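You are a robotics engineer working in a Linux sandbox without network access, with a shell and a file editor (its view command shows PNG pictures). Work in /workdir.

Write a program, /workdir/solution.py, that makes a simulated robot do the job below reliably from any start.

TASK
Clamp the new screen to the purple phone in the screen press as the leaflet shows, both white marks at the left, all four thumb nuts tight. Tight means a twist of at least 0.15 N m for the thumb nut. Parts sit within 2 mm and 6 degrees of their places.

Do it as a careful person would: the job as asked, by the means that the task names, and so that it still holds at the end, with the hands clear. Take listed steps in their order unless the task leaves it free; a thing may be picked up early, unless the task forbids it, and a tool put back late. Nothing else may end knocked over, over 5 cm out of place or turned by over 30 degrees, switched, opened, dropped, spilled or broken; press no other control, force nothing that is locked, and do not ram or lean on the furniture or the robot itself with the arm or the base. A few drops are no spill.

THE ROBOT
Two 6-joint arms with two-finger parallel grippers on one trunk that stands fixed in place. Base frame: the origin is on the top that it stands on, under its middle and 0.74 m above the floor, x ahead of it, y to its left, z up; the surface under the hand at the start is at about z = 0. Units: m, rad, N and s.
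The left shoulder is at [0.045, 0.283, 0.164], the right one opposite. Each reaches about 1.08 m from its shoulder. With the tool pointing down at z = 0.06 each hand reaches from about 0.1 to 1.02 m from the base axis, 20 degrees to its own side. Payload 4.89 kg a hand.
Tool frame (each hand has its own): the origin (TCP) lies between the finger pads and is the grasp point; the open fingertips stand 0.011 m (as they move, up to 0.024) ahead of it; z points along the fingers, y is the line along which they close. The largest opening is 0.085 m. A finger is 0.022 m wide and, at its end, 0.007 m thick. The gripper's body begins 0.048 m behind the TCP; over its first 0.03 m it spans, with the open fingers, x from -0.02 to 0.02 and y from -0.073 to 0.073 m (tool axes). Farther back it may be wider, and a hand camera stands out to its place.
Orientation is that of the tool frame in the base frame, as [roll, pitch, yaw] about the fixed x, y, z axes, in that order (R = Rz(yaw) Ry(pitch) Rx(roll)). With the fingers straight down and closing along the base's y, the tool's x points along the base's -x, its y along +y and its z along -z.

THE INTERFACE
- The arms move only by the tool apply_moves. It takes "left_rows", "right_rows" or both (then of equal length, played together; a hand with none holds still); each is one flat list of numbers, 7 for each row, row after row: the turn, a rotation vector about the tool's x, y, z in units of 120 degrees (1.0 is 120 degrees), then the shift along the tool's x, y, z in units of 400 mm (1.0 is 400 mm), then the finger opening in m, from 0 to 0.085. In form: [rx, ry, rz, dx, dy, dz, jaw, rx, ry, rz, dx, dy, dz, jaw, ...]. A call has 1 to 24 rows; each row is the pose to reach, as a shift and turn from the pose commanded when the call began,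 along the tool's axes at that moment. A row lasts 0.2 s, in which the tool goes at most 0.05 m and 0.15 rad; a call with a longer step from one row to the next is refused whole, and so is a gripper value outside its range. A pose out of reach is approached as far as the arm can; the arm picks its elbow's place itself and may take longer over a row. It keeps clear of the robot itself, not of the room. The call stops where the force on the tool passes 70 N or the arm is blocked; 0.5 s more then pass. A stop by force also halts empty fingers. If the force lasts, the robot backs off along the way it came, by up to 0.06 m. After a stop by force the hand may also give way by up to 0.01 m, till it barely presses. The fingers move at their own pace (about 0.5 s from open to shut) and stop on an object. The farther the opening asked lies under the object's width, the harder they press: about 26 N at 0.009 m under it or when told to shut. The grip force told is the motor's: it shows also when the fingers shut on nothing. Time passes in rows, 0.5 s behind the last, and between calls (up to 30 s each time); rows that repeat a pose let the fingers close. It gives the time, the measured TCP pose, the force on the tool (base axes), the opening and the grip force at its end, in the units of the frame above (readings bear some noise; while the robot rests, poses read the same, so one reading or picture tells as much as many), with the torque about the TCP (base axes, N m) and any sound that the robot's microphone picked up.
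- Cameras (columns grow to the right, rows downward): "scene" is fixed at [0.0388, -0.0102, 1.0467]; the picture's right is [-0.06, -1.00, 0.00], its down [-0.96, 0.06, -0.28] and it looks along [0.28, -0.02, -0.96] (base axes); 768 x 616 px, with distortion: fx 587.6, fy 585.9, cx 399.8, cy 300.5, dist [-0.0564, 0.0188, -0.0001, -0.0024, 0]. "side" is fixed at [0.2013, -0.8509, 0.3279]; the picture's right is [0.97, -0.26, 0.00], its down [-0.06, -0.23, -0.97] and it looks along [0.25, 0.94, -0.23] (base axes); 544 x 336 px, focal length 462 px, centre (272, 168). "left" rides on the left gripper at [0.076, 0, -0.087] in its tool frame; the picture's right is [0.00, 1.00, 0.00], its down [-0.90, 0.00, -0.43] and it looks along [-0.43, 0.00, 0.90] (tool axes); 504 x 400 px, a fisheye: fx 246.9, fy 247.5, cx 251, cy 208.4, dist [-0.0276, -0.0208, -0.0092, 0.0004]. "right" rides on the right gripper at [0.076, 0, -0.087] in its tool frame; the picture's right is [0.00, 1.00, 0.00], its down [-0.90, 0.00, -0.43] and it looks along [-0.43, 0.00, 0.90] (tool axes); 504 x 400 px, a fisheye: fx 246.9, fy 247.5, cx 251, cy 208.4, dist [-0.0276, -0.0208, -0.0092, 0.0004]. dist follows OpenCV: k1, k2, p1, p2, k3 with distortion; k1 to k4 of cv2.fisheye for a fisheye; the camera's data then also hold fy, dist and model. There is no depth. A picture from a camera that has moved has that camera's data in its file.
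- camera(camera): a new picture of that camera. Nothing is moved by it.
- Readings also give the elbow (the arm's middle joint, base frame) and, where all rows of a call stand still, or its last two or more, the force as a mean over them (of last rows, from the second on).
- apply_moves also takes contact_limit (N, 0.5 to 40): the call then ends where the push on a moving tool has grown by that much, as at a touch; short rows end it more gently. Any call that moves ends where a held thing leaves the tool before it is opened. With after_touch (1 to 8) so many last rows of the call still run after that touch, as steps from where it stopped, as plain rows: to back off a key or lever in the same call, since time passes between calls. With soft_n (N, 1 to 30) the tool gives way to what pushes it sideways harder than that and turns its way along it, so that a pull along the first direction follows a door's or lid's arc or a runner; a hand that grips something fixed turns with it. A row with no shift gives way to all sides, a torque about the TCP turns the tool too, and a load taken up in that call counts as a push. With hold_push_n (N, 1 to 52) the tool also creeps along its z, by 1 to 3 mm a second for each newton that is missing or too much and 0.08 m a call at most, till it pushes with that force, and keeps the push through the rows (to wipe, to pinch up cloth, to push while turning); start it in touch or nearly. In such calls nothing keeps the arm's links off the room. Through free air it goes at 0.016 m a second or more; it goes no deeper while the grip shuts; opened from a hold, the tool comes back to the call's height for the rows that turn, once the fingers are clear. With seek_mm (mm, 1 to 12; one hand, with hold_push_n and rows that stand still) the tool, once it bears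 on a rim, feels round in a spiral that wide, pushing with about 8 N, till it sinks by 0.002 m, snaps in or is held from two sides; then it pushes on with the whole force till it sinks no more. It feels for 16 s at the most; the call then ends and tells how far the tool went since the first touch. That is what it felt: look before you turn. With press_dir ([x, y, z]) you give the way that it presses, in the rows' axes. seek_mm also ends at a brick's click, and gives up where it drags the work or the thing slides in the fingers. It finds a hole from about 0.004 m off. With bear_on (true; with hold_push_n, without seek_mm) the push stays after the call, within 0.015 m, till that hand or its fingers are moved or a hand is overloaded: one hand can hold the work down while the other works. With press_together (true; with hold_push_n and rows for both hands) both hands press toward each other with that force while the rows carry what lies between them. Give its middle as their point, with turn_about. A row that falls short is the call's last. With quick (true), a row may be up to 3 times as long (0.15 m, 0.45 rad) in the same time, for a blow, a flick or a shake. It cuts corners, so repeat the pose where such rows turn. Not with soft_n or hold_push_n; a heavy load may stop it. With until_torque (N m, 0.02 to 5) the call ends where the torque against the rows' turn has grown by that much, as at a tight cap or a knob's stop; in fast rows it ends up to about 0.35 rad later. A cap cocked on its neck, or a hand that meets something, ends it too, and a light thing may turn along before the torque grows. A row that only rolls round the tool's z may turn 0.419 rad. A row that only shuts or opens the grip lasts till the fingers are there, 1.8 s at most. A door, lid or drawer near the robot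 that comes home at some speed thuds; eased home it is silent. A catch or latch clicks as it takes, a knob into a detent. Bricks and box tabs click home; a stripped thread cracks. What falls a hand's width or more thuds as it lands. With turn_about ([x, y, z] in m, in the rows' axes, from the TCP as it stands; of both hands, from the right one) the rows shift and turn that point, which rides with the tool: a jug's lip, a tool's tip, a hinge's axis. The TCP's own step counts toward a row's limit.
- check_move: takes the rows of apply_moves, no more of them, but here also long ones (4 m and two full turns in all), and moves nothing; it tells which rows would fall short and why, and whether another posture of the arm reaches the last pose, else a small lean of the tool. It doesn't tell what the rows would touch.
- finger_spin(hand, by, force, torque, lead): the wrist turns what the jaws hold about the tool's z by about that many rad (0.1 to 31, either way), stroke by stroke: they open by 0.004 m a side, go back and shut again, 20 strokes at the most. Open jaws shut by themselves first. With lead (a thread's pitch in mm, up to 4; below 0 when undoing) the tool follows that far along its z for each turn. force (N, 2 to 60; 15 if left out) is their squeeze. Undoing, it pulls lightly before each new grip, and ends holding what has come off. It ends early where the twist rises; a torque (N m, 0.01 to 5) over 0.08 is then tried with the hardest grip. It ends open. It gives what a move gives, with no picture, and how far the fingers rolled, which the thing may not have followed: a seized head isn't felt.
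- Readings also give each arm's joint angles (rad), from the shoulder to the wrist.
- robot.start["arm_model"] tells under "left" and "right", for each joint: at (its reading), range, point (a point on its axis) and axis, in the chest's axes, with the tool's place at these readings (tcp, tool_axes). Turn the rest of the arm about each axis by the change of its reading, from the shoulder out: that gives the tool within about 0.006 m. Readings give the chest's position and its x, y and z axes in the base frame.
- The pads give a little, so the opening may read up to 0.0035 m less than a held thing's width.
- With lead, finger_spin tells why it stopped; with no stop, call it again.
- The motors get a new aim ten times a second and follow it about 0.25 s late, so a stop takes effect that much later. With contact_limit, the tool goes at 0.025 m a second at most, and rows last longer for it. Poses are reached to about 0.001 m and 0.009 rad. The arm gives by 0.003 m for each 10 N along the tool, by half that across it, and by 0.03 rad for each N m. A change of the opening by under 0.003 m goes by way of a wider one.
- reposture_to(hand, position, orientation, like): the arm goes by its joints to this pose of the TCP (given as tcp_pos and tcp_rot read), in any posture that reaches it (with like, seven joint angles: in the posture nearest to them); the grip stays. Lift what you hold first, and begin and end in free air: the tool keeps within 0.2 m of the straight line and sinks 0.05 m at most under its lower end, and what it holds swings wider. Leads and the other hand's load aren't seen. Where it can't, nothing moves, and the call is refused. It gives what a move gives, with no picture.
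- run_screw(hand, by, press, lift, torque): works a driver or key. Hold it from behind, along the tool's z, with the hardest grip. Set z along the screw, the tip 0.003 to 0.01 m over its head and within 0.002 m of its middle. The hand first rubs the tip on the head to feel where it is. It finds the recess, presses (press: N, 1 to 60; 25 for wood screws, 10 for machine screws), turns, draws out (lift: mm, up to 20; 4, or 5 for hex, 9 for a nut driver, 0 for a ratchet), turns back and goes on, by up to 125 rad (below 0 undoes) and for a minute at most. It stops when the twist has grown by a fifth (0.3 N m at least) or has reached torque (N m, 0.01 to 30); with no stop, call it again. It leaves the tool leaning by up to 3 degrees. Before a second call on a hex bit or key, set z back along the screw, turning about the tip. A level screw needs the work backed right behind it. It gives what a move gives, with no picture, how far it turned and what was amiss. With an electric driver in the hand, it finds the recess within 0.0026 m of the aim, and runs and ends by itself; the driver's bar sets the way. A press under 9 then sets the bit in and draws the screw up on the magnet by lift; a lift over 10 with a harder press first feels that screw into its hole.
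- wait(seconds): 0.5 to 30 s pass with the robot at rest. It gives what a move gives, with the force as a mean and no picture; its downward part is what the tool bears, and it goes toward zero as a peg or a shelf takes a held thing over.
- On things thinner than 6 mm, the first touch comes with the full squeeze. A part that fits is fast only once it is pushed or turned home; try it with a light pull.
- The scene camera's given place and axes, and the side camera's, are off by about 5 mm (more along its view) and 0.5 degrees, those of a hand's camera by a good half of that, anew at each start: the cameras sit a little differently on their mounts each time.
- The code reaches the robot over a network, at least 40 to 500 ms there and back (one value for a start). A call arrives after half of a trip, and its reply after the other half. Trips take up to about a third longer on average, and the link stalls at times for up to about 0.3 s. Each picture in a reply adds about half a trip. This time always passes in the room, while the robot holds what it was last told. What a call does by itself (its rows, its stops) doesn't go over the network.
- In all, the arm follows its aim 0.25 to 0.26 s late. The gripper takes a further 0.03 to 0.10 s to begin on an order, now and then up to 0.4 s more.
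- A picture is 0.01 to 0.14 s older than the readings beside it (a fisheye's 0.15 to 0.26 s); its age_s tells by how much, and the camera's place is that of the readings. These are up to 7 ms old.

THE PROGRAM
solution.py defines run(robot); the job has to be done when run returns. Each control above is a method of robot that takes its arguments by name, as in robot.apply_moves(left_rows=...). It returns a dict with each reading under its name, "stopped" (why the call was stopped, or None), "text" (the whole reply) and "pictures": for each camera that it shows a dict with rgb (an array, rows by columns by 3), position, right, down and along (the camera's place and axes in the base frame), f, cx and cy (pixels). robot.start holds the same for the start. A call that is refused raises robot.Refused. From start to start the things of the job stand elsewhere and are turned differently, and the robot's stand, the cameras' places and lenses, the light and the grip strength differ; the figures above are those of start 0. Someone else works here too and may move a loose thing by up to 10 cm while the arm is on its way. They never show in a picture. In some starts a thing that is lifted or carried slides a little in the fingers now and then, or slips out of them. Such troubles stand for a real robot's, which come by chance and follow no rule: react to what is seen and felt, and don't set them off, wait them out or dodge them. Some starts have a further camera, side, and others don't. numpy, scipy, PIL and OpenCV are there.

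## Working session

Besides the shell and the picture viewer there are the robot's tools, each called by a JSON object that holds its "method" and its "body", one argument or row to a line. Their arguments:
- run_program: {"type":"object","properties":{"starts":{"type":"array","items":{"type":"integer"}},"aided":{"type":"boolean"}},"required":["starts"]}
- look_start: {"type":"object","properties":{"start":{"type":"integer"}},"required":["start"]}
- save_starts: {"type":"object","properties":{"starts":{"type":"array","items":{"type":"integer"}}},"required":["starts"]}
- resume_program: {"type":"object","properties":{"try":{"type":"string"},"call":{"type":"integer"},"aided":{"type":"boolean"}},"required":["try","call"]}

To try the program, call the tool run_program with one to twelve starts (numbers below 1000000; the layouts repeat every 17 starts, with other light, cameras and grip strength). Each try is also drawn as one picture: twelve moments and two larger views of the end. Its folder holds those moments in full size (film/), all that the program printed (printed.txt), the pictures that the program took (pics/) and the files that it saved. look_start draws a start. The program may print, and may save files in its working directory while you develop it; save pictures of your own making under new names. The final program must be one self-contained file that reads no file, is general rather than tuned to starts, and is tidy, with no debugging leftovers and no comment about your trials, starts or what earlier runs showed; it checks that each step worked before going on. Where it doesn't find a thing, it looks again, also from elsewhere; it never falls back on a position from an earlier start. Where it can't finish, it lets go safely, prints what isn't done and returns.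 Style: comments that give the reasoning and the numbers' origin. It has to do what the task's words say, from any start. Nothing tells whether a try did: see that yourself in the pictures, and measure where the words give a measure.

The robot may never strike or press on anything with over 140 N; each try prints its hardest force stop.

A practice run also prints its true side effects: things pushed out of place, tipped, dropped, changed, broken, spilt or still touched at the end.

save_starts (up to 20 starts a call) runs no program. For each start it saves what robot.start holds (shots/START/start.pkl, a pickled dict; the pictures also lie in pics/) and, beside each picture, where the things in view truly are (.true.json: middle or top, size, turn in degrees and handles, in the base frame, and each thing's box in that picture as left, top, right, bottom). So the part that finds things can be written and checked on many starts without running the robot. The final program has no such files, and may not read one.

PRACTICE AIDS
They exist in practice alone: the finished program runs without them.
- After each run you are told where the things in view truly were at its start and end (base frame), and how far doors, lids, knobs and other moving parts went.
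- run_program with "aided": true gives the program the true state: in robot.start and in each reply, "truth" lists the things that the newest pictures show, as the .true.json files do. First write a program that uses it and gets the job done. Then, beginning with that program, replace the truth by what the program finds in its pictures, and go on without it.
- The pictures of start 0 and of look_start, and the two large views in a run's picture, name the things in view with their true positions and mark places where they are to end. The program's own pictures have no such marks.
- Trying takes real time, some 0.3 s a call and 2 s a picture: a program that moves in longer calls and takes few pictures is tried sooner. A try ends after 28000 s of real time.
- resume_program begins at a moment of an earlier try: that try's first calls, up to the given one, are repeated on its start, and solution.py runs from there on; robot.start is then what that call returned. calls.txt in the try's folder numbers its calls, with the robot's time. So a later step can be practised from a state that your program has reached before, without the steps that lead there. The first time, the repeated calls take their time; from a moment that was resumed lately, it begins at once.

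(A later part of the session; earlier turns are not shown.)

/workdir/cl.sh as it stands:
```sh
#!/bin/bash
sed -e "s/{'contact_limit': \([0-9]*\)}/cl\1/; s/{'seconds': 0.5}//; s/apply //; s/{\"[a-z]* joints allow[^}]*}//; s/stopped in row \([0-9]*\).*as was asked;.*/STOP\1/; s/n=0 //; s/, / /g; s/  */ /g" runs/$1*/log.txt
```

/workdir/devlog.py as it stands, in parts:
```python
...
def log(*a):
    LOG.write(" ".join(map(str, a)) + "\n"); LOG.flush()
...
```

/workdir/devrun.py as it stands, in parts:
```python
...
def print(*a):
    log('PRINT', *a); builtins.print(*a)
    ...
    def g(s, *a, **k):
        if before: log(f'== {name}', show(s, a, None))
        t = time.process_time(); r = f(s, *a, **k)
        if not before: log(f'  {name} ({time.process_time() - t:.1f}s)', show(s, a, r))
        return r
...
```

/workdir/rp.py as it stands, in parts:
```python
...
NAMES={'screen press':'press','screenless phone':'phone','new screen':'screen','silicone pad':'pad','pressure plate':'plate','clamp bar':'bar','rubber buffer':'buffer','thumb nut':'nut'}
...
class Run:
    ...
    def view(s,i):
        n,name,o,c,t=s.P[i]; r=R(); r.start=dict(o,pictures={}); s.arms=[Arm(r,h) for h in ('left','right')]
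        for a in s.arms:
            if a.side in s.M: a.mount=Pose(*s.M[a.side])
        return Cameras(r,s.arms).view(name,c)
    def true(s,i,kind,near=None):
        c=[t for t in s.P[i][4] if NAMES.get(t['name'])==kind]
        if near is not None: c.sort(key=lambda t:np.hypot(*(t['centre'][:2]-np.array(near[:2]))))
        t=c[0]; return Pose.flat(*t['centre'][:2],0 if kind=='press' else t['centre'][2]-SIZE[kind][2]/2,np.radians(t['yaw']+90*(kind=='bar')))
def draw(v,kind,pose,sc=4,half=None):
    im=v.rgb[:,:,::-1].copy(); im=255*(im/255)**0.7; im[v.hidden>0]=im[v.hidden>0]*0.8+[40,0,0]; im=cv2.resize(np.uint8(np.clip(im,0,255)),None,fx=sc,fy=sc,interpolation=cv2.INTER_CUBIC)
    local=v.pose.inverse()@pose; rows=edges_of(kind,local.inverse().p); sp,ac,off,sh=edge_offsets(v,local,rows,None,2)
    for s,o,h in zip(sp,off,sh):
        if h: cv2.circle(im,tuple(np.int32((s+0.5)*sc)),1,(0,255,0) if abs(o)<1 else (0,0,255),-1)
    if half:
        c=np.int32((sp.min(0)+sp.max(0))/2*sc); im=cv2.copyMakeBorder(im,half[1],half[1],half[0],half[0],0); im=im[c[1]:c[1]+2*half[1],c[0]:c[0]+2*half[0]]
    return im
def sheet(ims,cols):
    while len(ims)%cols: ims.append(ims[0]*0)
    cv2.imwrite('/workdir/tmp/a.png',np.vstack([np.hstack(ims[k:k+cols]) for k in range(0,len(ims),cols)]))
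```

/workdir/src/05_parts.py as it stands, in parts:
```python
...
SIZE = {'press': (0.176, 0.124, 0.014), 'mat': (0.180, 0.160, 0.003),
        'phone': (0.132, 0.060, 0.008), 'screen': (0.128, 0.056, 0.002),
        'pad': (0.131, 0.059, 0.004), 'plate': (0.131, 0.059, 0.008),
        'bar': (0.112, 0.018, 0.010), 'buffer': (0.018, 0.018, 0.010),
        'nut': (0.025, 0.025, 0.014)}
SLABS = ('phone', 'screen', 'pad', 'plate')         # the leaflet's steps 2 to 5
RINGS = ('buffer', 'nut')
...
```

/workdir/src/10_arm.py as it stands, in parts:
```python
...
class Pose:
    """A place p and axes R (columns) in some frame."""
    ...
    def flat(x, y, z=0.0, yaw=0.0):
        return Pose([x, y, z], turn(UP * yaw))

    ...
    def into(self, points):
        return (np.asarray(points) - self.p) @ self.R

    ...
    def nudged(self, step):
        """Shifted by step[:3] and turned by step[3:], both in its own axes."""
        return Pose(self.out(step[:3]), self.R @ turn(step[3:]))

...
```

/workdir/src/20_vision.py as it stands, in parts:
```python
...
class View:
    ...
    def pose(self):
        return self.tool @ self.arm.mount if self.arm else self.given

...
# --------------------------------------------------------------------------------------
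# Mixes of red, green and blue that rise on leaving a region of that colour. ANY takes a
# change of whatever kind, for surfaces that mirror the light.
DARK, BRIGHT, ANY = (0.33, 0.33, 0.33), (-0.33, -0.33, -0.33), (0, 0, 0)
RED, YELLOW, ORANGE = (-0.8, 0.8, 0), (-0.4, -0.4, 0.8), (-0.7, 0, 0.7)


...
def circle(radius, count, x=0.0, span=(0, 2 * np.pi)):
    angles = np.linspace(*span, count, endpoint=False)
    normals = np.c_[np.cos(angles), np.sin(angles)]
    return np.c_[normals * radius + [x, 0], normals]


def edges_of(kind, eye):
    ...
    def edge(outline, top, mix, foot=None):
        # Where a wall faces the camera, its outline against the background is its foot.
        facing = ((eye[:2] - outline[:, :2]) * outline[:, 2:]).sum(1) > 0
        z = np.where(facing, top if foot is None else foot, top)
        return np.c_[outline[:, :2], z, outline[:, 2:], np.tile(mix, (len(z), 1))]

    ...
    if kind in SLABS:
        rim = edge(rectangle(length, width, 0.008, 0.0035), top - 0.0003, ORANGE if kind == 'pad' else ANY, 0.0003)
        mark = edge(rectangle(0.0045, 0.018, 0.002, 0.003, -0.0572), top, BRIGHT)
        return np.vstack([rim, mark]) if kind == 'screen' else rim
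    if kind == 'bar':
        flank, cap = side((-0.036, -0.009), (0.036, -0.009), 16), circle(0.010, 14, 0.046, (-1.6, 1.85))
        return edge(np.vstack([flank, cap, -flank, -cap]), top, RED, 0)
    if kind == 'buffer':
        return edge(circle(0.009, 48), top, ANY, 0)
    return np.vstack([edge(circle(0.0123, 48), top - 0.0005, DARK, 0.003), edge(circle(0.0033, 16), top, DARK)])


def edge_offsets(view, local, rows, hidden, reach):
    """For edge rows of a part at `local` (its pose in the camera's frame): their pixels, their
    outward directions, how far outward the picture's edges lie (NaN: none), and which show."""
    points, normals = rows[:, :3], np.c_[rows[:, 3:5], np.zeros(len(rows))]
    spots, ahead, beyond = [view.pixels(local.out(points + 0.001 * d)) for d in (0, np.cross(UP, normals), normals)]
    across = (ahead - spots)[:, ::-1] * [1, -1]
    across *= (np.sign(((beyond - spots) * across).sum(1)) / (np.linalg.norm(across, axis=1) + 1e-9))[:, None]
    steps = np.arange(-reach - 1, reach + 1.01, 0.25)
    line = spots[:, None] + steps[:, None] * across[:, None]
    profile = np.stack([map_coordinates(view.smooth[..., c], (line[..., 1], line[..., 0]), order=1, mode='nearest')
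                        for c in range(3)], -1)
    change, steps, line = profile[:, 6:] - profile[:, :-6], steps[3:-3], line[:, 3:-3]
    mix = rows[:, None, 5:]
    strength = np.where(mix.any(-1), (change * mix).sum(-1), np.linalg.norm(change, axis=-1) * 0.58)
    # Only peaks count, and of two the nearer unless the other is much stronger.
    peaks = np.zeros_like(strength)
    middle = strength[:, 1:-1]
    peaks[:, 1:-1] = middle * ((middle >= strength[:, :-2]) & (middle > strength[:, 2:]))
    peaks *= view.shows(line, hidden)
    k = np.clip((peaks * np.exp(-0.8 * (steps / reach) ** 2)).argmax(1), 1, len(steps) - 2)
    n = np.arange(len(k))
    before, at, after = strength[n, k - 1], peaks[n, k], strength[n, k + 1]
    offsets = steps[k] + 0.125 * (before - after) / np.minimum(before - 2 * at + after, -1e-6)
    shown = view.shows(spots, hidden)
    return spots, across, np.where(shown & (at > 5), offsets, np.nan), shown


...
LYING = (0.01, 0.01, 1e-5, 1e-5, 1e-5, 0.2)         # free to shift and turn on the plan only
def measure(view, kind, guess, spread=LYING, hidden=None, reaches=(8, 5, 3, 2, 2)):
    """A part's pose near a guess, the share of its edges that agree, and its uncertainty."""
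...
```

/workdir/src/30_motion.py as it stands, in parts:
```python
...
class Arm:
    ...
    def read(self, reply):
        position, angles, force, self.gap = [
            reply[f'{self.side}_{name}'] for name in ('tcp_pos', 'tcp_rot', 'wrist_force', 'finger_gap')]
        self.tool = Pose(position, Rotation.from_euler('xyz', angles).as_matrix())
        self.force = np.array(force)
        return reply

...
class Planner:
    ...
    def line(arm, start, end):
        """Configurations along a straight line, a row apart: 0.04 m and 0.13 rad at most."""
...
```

```bash
cd /workdir; ./cl.sh 017_start0 | head -8 | cut -c1-230; diff <(head -332 runs/015_start0/calls.txt) <(head -332 runs/017_start0/calls.txt) | head -20; ls runs/017_start0
```

```text
== soft (0 0)
#1 t=428.9 l n=4 p=[407.8 91.8 96.7] r=[-3.138 -0.002 1.426] F=[1.1 0.1 -0.5] T=[-0.01 0.03 0.02] gap=0.0003 20.8 
#2 t=429.6 l n=1 p=[409.3 92.5 95.2] r=[-3.138 -0.002 1.428] F=[-0.7 0.6 -0.6] T=[0.0 0.0 -0.01] gap=0.0003 21.1 
#3 t=430.4 l n=1 p=[408.1 92.8 94.3] r=[-3.138 -0.002 1.426] F=[0.4 0.0 0.1] T=[0.02 -0.01 -0.02] gap=0.0003 21.4 
#4 t=433.2 l n=23 {'soft_n': 1.0 'contact_limit': 10} p=[408.8 92.8 87.7] r=[-3.136 0.004 1.428] F=[0.8 -0.1 0.9] T=[0.0 0.0 -0.03] gap=0.0003 20.1 STOP12
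 TEXT 
 RESULT soft (0 0) [ 0.8 0.2 15.2]
#5 t=434.3 wait l p=[408.7 92.8 87.5] r=[-3.135 0.003 1.426] F=[0.3 0.7 -0.7] T=[-0.02 0.0 -0.02] gap=0.0003 21.1 
34,56c34,56
< 34 77.0 s apply_moves
< 35 78.3 s apply_moves
< 36 79.4 s apply_moves
< 37 81.7 s apply_moves
< 38 82.8 s wait
< 39 82.8 s camera
< 40 84.8 s apply_moves
< 41 85.8 s wait
< 42 85.9 s camera
< 43 87.0 s apply_moves
< 44 87.7 s apply_moves
< 45 88.5 s apply_moves
< 46 89.8 s apply_moves
< 47 91.2 s apply_moves
< 48 93.4 s apply_moves
< 49 94.5 s wait
< 50 94.5 s camera
< 51 96.6 s apply_moves
< 52 97.7 s wait
calls.txt
film
film.png
log.txt
mounts.pkl
pics
pics.pkl
printed.txt
solution.py
```

```bash
cd /workdir && export OMP_NUM_THREADS=1 && cat > t4.py <<'EOF'
from rp import *
r=Run('015_start0'); ims=[]
for i,k,near in ((76,'nut',(.473,-.056)),(77,'nut',(.4,.015)),(79,'nut',(.425,-.07)),(78,'nut',(.398,.016)),(46,'buffer',(.547,.281)),(47,'buffer',(.547,.281)),(48,'buffer',(.407,.082)),(45,'buffer',(.32,.1))):
    v=r.view(i); g=r.true(i,k,near); print(i,k,g.p, v.pose.into(g.p))
    ims.append(draw(v,k,g,5,(190,190)))
sheet(ims,4)
EOF
timeout 200 python3 t4.py
```

```text
76 nut [ 0.47 -0.06  0.  ] [-0.    0.02  0.14]
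77 nut [0.4  0.01 0.07] [-0.    0.02  0.14]
79 nut [ 0.42 -0.07  0.  ] [-0.   -0.02  0.22]
78 nut [0.4  0.02 0.05] [0.   0.   0.17]
46 buffer [0.55 0.28 0.  ] [ 0.   -0.02  0.22]
47 buffer [0.55 0.28 0.  ] [-0.    0.02  0.14]
48 buffer [0.41 0.08 0.07] [-0.    0.02  0.14]
45 buffer [0.32 0.1  0.05] [-0.   -0.02  0.16]
```

View /workdir/tmp/a.png

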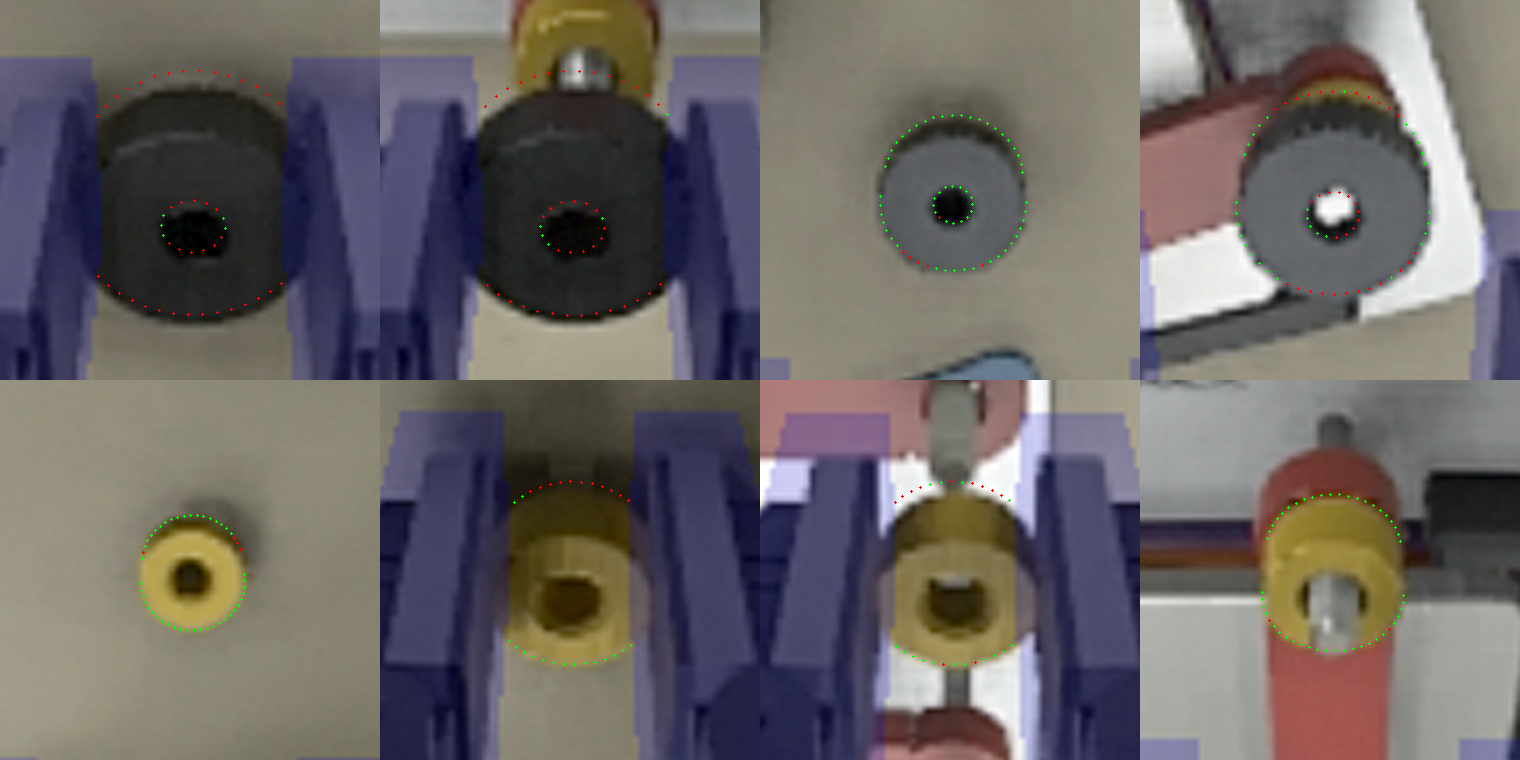

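```bash
cd /workdir && export OMP_NUM_THREADS=1 && python3 - <<'EOF'
import re
s=open('src/20_vision.py').read()
s=s.replace("""# Mixes of red, green and blue that rise on leaving a region of that colour. ANY takes a
# change of whatever kind, for surfaces that mirror the light.
DARK, BRIGHT, ANY = (0.33, 0.33, 0.33), (-0.33, -0.33, -0.33), (0, 0, 0)
RED, YELLOW, ORANGE = (-0.8, 0.8, 0), (-0.4, -0.4, 0.8), (-0.7, 0, 0.7)
""","""# Mixes of red, green, blue and log(blue/green) that rise on leaving a region of that colour.
# The last holds in the fingers' shadow too. ANY takes a change of whatever kind, for surfaces
# that mirror the light.
DARK, BRIGHT, ANY = (0.33, 0.33, 0.33, 0), (-0.33, -0.33, -0.33, 0), (0, 0, 0, 0)
RED, ORANGE, YELLOW = (-0.8, 0.8, 0, 0), (-0.7, 0, 0.7, 0), (0, 0, 0, 60)
""")
s=s.replace("""    profile = np.stack([map_coordinates(view.smooth[..., c], (line[..., 1], line[..., 0]), order=1, mode='nearest')
                        for c in range(3)], -1)
""","""    profile = np.stack([map_coordinates(layer, (line[..., 1], line[..., 0]), order=1, mode='nearest')
                        for layer in (*np.moveaxis(view.smooth, -1, 0), view.tone[..., 1])], -1)
""")
s=s.replace("return edge(circle(0.009, 48), top, ANY, 0)","return edge(circle(BR, 48), top - BT, YELLOW, BF)")
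s=s.replace("edge(circle(0.0123, 48), top - 0.0005, DARK, 0.003), edge(circle(0.0033, 16), top, DARK)","edge(circle(NR, 48), top - NT, DARK, NF), edge(circle(NH, 16), top, DARK)")
open('src/20_vision.py','w').write(s)
EOF
cat > t5.py <<'EOF'
from rp import *
import rp
cases=[]
for name in ('015_start0','015_start6'):
    r=Run(name)
    for i,(n,cam,o,c,t) in enumerate(r.P):
        if cam=='scene' or i<3 or not t: continue
        v=None
        for th in t:
            k=NAMES.get(th['name'])
            if k in RINGS and th['tilt']<3 and np.linalg.norm(np.array(th['centre'])-c['position'])<0.25:
                v=v or r.view(i); g=Pose.flat(*th['centre'][:2],th['centre'][2]-SIZE[k][2]/2,v.tool.yaw)
                l=v.tool.into(g.p)
                if abs(l[0])<0.02 and abs(l[1])<0.02:
                    held=o[cam+'_finger_force']>10
                    if not held and g.p[2]>0.02: continue
                    v.lens={a:b for a,b in v.lens.items() if a!='rgb'}; v.rgb=None
                    cases.append((name[-1],i,k,'held' if held and g.p[2]>0.02 else 'gripped' if held else 'far',v,g))
rng=np.random.default_rng(0)
def test(kind,reaches,off=0.002):
    out={}
    for s,i,k,c,v,g in cases:
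        if k!=kind: continue
        q=g.nudged(np.r_[rng.uniform(-off,off),rng.uniform(-off,off)*(c=='far'),0,0,0,0])
        p,sh,_=measure(v,k,q,LYING,None,reaches); out.setdefault(c,[]).append([*(g.into(p.p)[:2]*1000),sh])
    return ' '.join(f'{c}({len(e)}) {np.mean(e,0)} sd {np.std(e,0)[:2]} minshare {np.min(e,0)[2]:.2f}' for c,e in sorted(out.items()))
for BR,BT,BF in ((.009,0,0),(.0088,0,0),(.0088,0,.0005),(.0086,0,0)):
    rp.BR,rp.BT,rp.BF=BR,BT,BF; print(BR,BT,BF,test('buffer',(5,3,2,2)))
print(test('buffer',(8,5,3,2,2),0.004))
for NR,NT,NF,NH in ((.0123,.0005,.003,.0033),(.0123,.0005,.005,.0033),(.0123,0,.005,.0033),(.0123,0,.006,.0033),(.0125,0,.006,.0033),(.0125,0,.007,.0033)):
    rp.NR,rp.NT,rp.NF,rp.NH=NR,NT,NF,NH; print(NR,NT,NF,NH,test('nut',(5,3,2,2)))
print(test('nut',(8,5,3,2,2),0.004))
EOF
timeout 500 python3 t5.py
```

```text
0.009 0 0 far(12) [-0.07  0.    0.78] sd [0.59 0.3 ] minshare 0.60 gripped(11) [-0.9  -0.27  0.64] sd [0.68 0.62] minshare 0.48 held(22) [-0.52 -0.2   0.54] sd [0.63 0.77] minshare 0.39
0.0088 0 0 far(12) [-0.3   0.06  0.95] sd [0.41 0.24] minshare 0.83 gripped(11) [-0.85 -0.17  0.75] sd [0.57 0.35] minshare 0.50 held(22) [-0.49 -0.27  0.64] sd [0.62 0.61] minshare 0.50
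0.0088 0 0.0005 far(12) [-0.23  0.06  0.97] sd [0.36 0.25] minshare 0.92 gripped(11) [-0.73 -0.22  0.83] sd [0.49 0.33] minshare 0.58 held(22) [-0.33 -0.34  0.71] sd [0.5  0.54] minshare 0.52
0.0086 0 0 far(12) [-0.36  0.11  0.97] sd [0.33 0.27] minshare 0.88 gripped(11) [-0.83 -0.15  0.9 ] sd [0.46 0.28] minshare 0.62 held(22) [-0.45 -0.21  0.75] sd [0.51 0.51] minshare 0.55
far(12) [-0.36  0.11  0.97] sd [0.33 0.27] minshare 0.88 gripped(11) [-0.83 -0.15  0.9 ] sd [0.46 0.28] minshare 0.62 held(22) [-0.52 -0.39  0.74] sd [0.53 0.57] minshare 0.52
0.0123 0.0005 0.003 0.0033 far(10) [-0.18  0.12  0.98] sd [0.33 0.29] minshare 0.95 gripped(8) [-1.28  0.2   0.88] sd [0.4  0.19] minshare 0.71 held(6) [-1.08  0.06  0.88] sd [0.26 0.54] minshare 0.82
0.0123 0.0005 0.005 0.0033 far(10) [0.04 0.19 0.97] sd [0.31 0.29] minshare 0.94 gripped(8) [-0.89  0.27  0.74] sd [0.56 0.23] minshare 0.59 held(6) [-0.79  0.11  0.8 ] sd [0.25 0.55] minshare 0.72
0.0123 0 0.005 0.0033 far(10) [0.13 0.16 0.97] sd [0.33 0.3 ] minshare 0.94 gripped(8) [-0.64  0.19  0.87] sd [0.46 0.19] minshare 0.65 held(6) [-0.5   0.04  0.85] sd [0.26 0.54] minshare 0.76
0.0123 0 0.006 0.0033 far(10) [0.16 0.19 0.95] sd [0.35 0.29] minshare 0.86 gripped(8) [-0.78  0.19  0.64] sd [0.47 0.21] minshare 0.52 held(6) [-0.55  0.04  0.69] sd [0.25 0.56] minshare 0.61
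0.0125 0 0.006 0.0033 far(10) [0.27 0.13 0.98] sd [0.35 0.32] minshare 0.94 gripped(8) [-0.52  0.18  0.77] sd [0.49 0.17] minshare 0.61 held(6) [-0.27  0.06  0.8 ] sd [0.23 0.54] minshare 0.62
0.0125 0 0.007 0.0033 far(10) [0.31 0.14 0.97] sd [0.37 0.31] minshare 0.92 gripped(8) [-0.61  0.19  0.63] sd [0.46 0.2 ] minshare 0.50 held(6) [-0.38  0.01  0.61] sd [0.24 0.57] minshare 0.57
far(10) [0.31 0.14 0.97] sd [0.37 0.31] minshare 0.92 gripped(8) [-0.61  0.17  0.63] sd [0.46 0.2 ] minshare 0.47 held(6) [-0.38  0.01  0.62] sd [0.23 0.57] minshare 0.57
```

```bash
cd /workdir && python3 - <<'EOF'
s=open('src/20_vision.py').read()
s=s.replace("return edge(circle(BR, 48), top - BT, YELLOW, BF)","return edge(circle(0.0087, 48), top, YELLOW, 0.0005)")
s=s.replace("    return np.vstack([edge(circle(NR, 48), top - NT, DARK, NF), edge(circle(NH, 16), top, DARK)])","    return np.vstack([edge(circle(0.0124, 48), top, DARK, NUT_HUB), edge(circle(0.0033, 16), top, DARK)])")
open('src/20_vision.py','w').write(s)
s=open('src/05_parts.py').read()
s=s.replace("SLABS = (","NUT_HUB = 0.005                                     # a nut's wheel stands this high on its hub\nSLABS = (")
open('src/05_parts.py','w').write(s)
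EOF
./cl.sh 015_start6 | grep -B7 -A9 "slipped" | cut -c1-260 | grep -v "wait\|camera"; ./cl.sh 015_start0 | grep "measure screen" | cut -c1-200;  ./cl.sh 015_start6 | grep "measure screen" | cut -c1-200
```

```text
 measure plate 0.002 d=[1.3 -0.2 0.4] [-0.0 6.0 2.0] share 0.85 at [382.1 -183.5 12.4] 90.6 tilt 0.2 | true [-0.1 -1.5 -0.4] yaw -90.0 tilt 0
 measure plate 0.008 d=[1.3 -0.4 1.2] [-2.0 7.0 2.0] share 0.98 at [382.3 -183.5 13.2] 90.6 tilt 0.3 | true [-0.3 -1.5 -1.2] yaw -90.0 tilt 0
#173 t=338.1 r n=3 p=[381.5 -185.7 44.2] r=[-3.138 0.005 -1.562] F=[-1.2 0.3 -1.9] T=[0.01 0.01 -0.01] gap=0.0596 23.8 
#174 t=339.9 r n=4 p=[380.3 -184.7 114.7] r=[-3.138 0.005 -1.562] F=[-0.8 -0.4 0.3] T=[0.01 0.0 -0.06] gap=0.0552 3.7 
#175 t=341.1 r n=9 p=[380.3 -184.7 114.7] r=[-3.138 0.005 -1.562] F=[-0.1 1.0 0.8] T=[0.0 0.01 0.01] gap=0.0 19.2 stopped in row 1 (right hand): the held thing left the tool; the commanded pose is now the measured one 
PRINT Trouble: the plate slipped out of the fingers
== recover 
 notice (1.6s) buffer[374 -38]1.00 plate[388 -189]0.72
== fit plate
 picking (0.1s) plate 0.14 right lean 0.00 direct True
#178 t=346.9 r n=1 p=[388.1 -188.4 115.4] r=[-3.141 0.0 -1.676] F=[0.0 0.4 -0.2] T=[0.05 0.02 -0.01] gap=0.0737 0.1 
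--
#486 t=1057.7 r n=2 p=[508.7 -68.8 27.3] r=[3.142 0.003 -3.14] F=[0.0 -0.1 0.8] T=[0.0 -0.01 0.0] gap=0.0243 24.1 
 measure nut 0.002 d=[-1.1 0.2 0.0] [-1.0 1.0 0.0] share 0.84 at [509.3 -69.0 0.0] -179.9 tilt 0.2 | true [-1.3 -0.0 -0.0] yaw -136.0 tilt 1
 measure nut 0.008 d=[-1.9 0.3 -0.6] [-7.0 46.0 0.0] share 0.89 at [510.1 -69.1 -0.6] -179.9 tilt 2.8 | true [-2.1 0.1 0.6] yaw -136.0 tilt 1
#489 t=1061.8 r n=4 p=[508.7 -68.8 39.3] r=[3.142 0.003 -3.14] F=[0.1 0.4 -0.4] T=[-0.05 0.0 0.0] gap=0.0243 23.3 
#490 t=1063.7 r n=4 p=[507.7 -69.1 114.3] r=[3.142 0.005 -3.14] F=[0.0 -0.3 0.2] T=[0.01 0.0 0.01] gap=0.0 19.1 
PRINT Trouble: the nut slipped out of the fingers
== recover 
 notice (0.2s) nut[489 28]1.00 nut[516 -14]0.76 nut[531 -51]0.59
== fit nut
 picking (0.7s) nut 0.12 right lean 0.00 direct True
#493 t=1068.7 r n=3 p=[489.9 29.5 116.1] r=[-3.14 0.003 -3.14] F=[0.4 1.0 0.3] T=[0.02 0.01 0.04] gap=0.0388 0.1 
 measure screen 0.01 d=[4.8 1.5 -0.0] [0.0 0.0 -0.0] share 0.99 at [382.2 284.8 12.0] -90.0 tilt 0.0 | true [-0.2 0.2 0.0] yaw -90.0 tilt 0
 measure screen 0.01 d=[4.8 1.5 -0.2] [6.0 -1.0 0.0] share 0.99 at [382.2 284.7 11.8] -90.0 tilt 0.3 | true [-0.2 0.3 0.2] yaw -90.0 tilt 0
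 measure screen 0.002 d=[0.7 0.1 0.1] [0.0 1.0 -3.0] share 0.89 at [382.3 284.1 12.1] -89.9 tilt 0.5 | true [-0.3 0.9 -0.1] yaw -90.0 tilt 0
 measure screen 0.008 d=[0.7 0.0 0.4] [-0.0 -4.0 -5.0] share 0.95 at [382.2 284.1 12.4] -90.0 tilt 0.2 | true [-0.2 0.9 -0.4] yaw -90.0 tilt 0
 measure screen 0.002 d=[0.0 0.0 0.1] [0.0 -1.0 -2.0] share 0.95 at [357.7 56.5 72.0] -98.7 tilt 0.2 | true [0.3 1.5 -1.0] yaw -99.0 tilt 0
 measure screen 0.008 d=[0.0 -0.0 0.1] [2.0 -2.0 -3.0] share 0.94 at [357.6 56.5 72.0] -98.7 tilt 0.3 | true [0.4 1.5 -1.0] yaw -99.0 tilt 0
 measure screen 0.002 d=[0.1 0.0 0.0] [0.0 1.0 -2.0] share 0.83 at [356.0 58.5 40.5] -98.7 tilt 0.4 | true [-0.0 1.5 -1.5] yaw -99.0 tilt 1
 measure screen 0.008 d=[0.1 0.0 0.1] [1.0 0.0 -2.0] share 0.85 at [356.0 58.5 40.6] -98.7 tilt 0.4 | true [-0.0 1.5 -1.6] yaw -99.0 tilt 1
 measure screen 0.01 d=[0.9 -1.3 0.0] [-0.0 -0.0 2.0] share 0.82 at [355.3 56.9 21.0] -98.1 tilt 0.0 | true [1.7 1.1 0.0] yaw -98.0 tilt 0
 measure screen 0.01 d=[2.5 -0.1 0.0] [-0.0 0.0 1.0] share 0.74 at [382.0 289.2 12.0] -89.9 tilt 0.0 | true [-0.0 -4.2 -0.0] yaw -90.0 tilt 0
 measure screen 0.01 d=[6.8 -0.1 0.3] [-17.0 11.0 2.0] share 0.97 at [382.1 284.9 12.3] -89.9 tilt 1.2 | true [-0.1 0.1 -0.3] yaw -90.0 tilt 0
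 measure screen 0.002 d=[0.8 0.2 0.2] [1.0 -0.0 -0.0] share 0.96 at [382.5 284.2 12.4] -89.9 tilt 1.3 | true [-0.5 0.8 -0.4] yaw -90.0 tilt 1
 measure screen 0.008 d=[0.8 0.3 0.6] [7.0 -3.0 1.0] share 0.96 at [382.6 284.2 12.8] -89.8 tilt 0.9 | true [-0.6 0.8 -0.8] yaw -90.0 tilt 1
 measure screen 0.002 d=[-0.0 0.1 -0.0] [0.0 1.0 0.0] share 0.94 at [382.2 96.1 73.0] -93.0 tilt 0.4 | true [-0.2 0.9 -1.0] yaw -93.0 tilt 2
 measure screen 0.008 d=[-0.0 0.1 0.1] [5.0 -2.0 1.0] share 0.97 at [382.3 96.0 73.2] -93.0 tilt 0.4 | true [-0.3 1.0 -1.2] yaw -93.0 tilt 2
 measure screen 0.002 d=[0.1 0.1 0.0] [0.0 0.0 0.0] share 0.78 at [381.9 95.9 41.7] -92.5 tilt 0.3 | true [0.1 1.1 -1.7] yaw -93.0 tilt 3
 measure screen 0.008 d=[0.1 -0.1 0.7] [2.0 -18.0 -3.0] share 0.72 at [381.8 95.9 42.3] -92.7 tilt 1.4 | true [0.2 1.1 -2.3] yaw -93.0 tilt 3
 measure screen 0.01 d=[-0.2 0.8 -0.0] [0.0 0.0 12.0] share 0.67 at [382.7 96.2 21.0] -92.0 tilt 0.0 | true [-0.7 -0.2 0.0] yaw -93.0 tilt 0
```

```bash
cd /workdir && export OMP_NUM_THREADS=1 && ./cl.sh 015_start0 | sed -n '159,213p' | grep "camera\|lower" | cut -c1-100;  ./cl.sh 015_start6 | grep -B2 -A1 "measure screen 0.01 d=.-0.2" | cut -c1-100; cat > t4.py <<'EOF'
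from rp import *
import sys
ims=[]
for name,i,k in eval(sys.argv[1]):
    r=Run(name); v=r.view(i); g=r.true(i,k); print(i,k,g.p, [t['foot_top_z'] for t in r.P[i][4] if NAMES.get(t['name'])==k])
    ims.append(draw(v,k,g,4,(240,380)))
sheet(ims,3)
EOF
```

```text
 lower (0.0s) -0.2 miss [-0.7 -0.5 -0.2]
#105 camera left pic 15
#108 camera left pic 16
#116 camera left pic 17
#122 camera left pic 18
#125 camera left pic 19
 lower (0.0s) 2.1 miss [0.2 -0.9 2.1]
#135 camera left pic 20
#120 camera left pic 18
 measure filled press 0.0015 d=[-0.3 0.0 -0.0] [0.0 0.0 -2.0] share 0.85 at [381.8 96.1 -0.0] -92.7 
 measure screen 0.01 d=[-0.2 0.8 -0.0] [0.0 0.0 12.0] share 0.67 at [382.7 96.2 21.0] -92.0 tilt 0.0
== fit pad
```

```bash
cd /workdir && export OMP_NUM_THREADS=1 && timeout 200 python3 t4.py "[('015_start0',15,'phone'),('015_start0',20,'screen'),('015_start6',18,'screen')]"
```

```text
15 phone [0.36 0.06 0.01] [[0.014, 0.022]]
20 screen [0.36 0.06 0.02] [[0.021, 0.023]]
18 screen [0.38 0.1  0.02] [[0.021, 0.023]]
```

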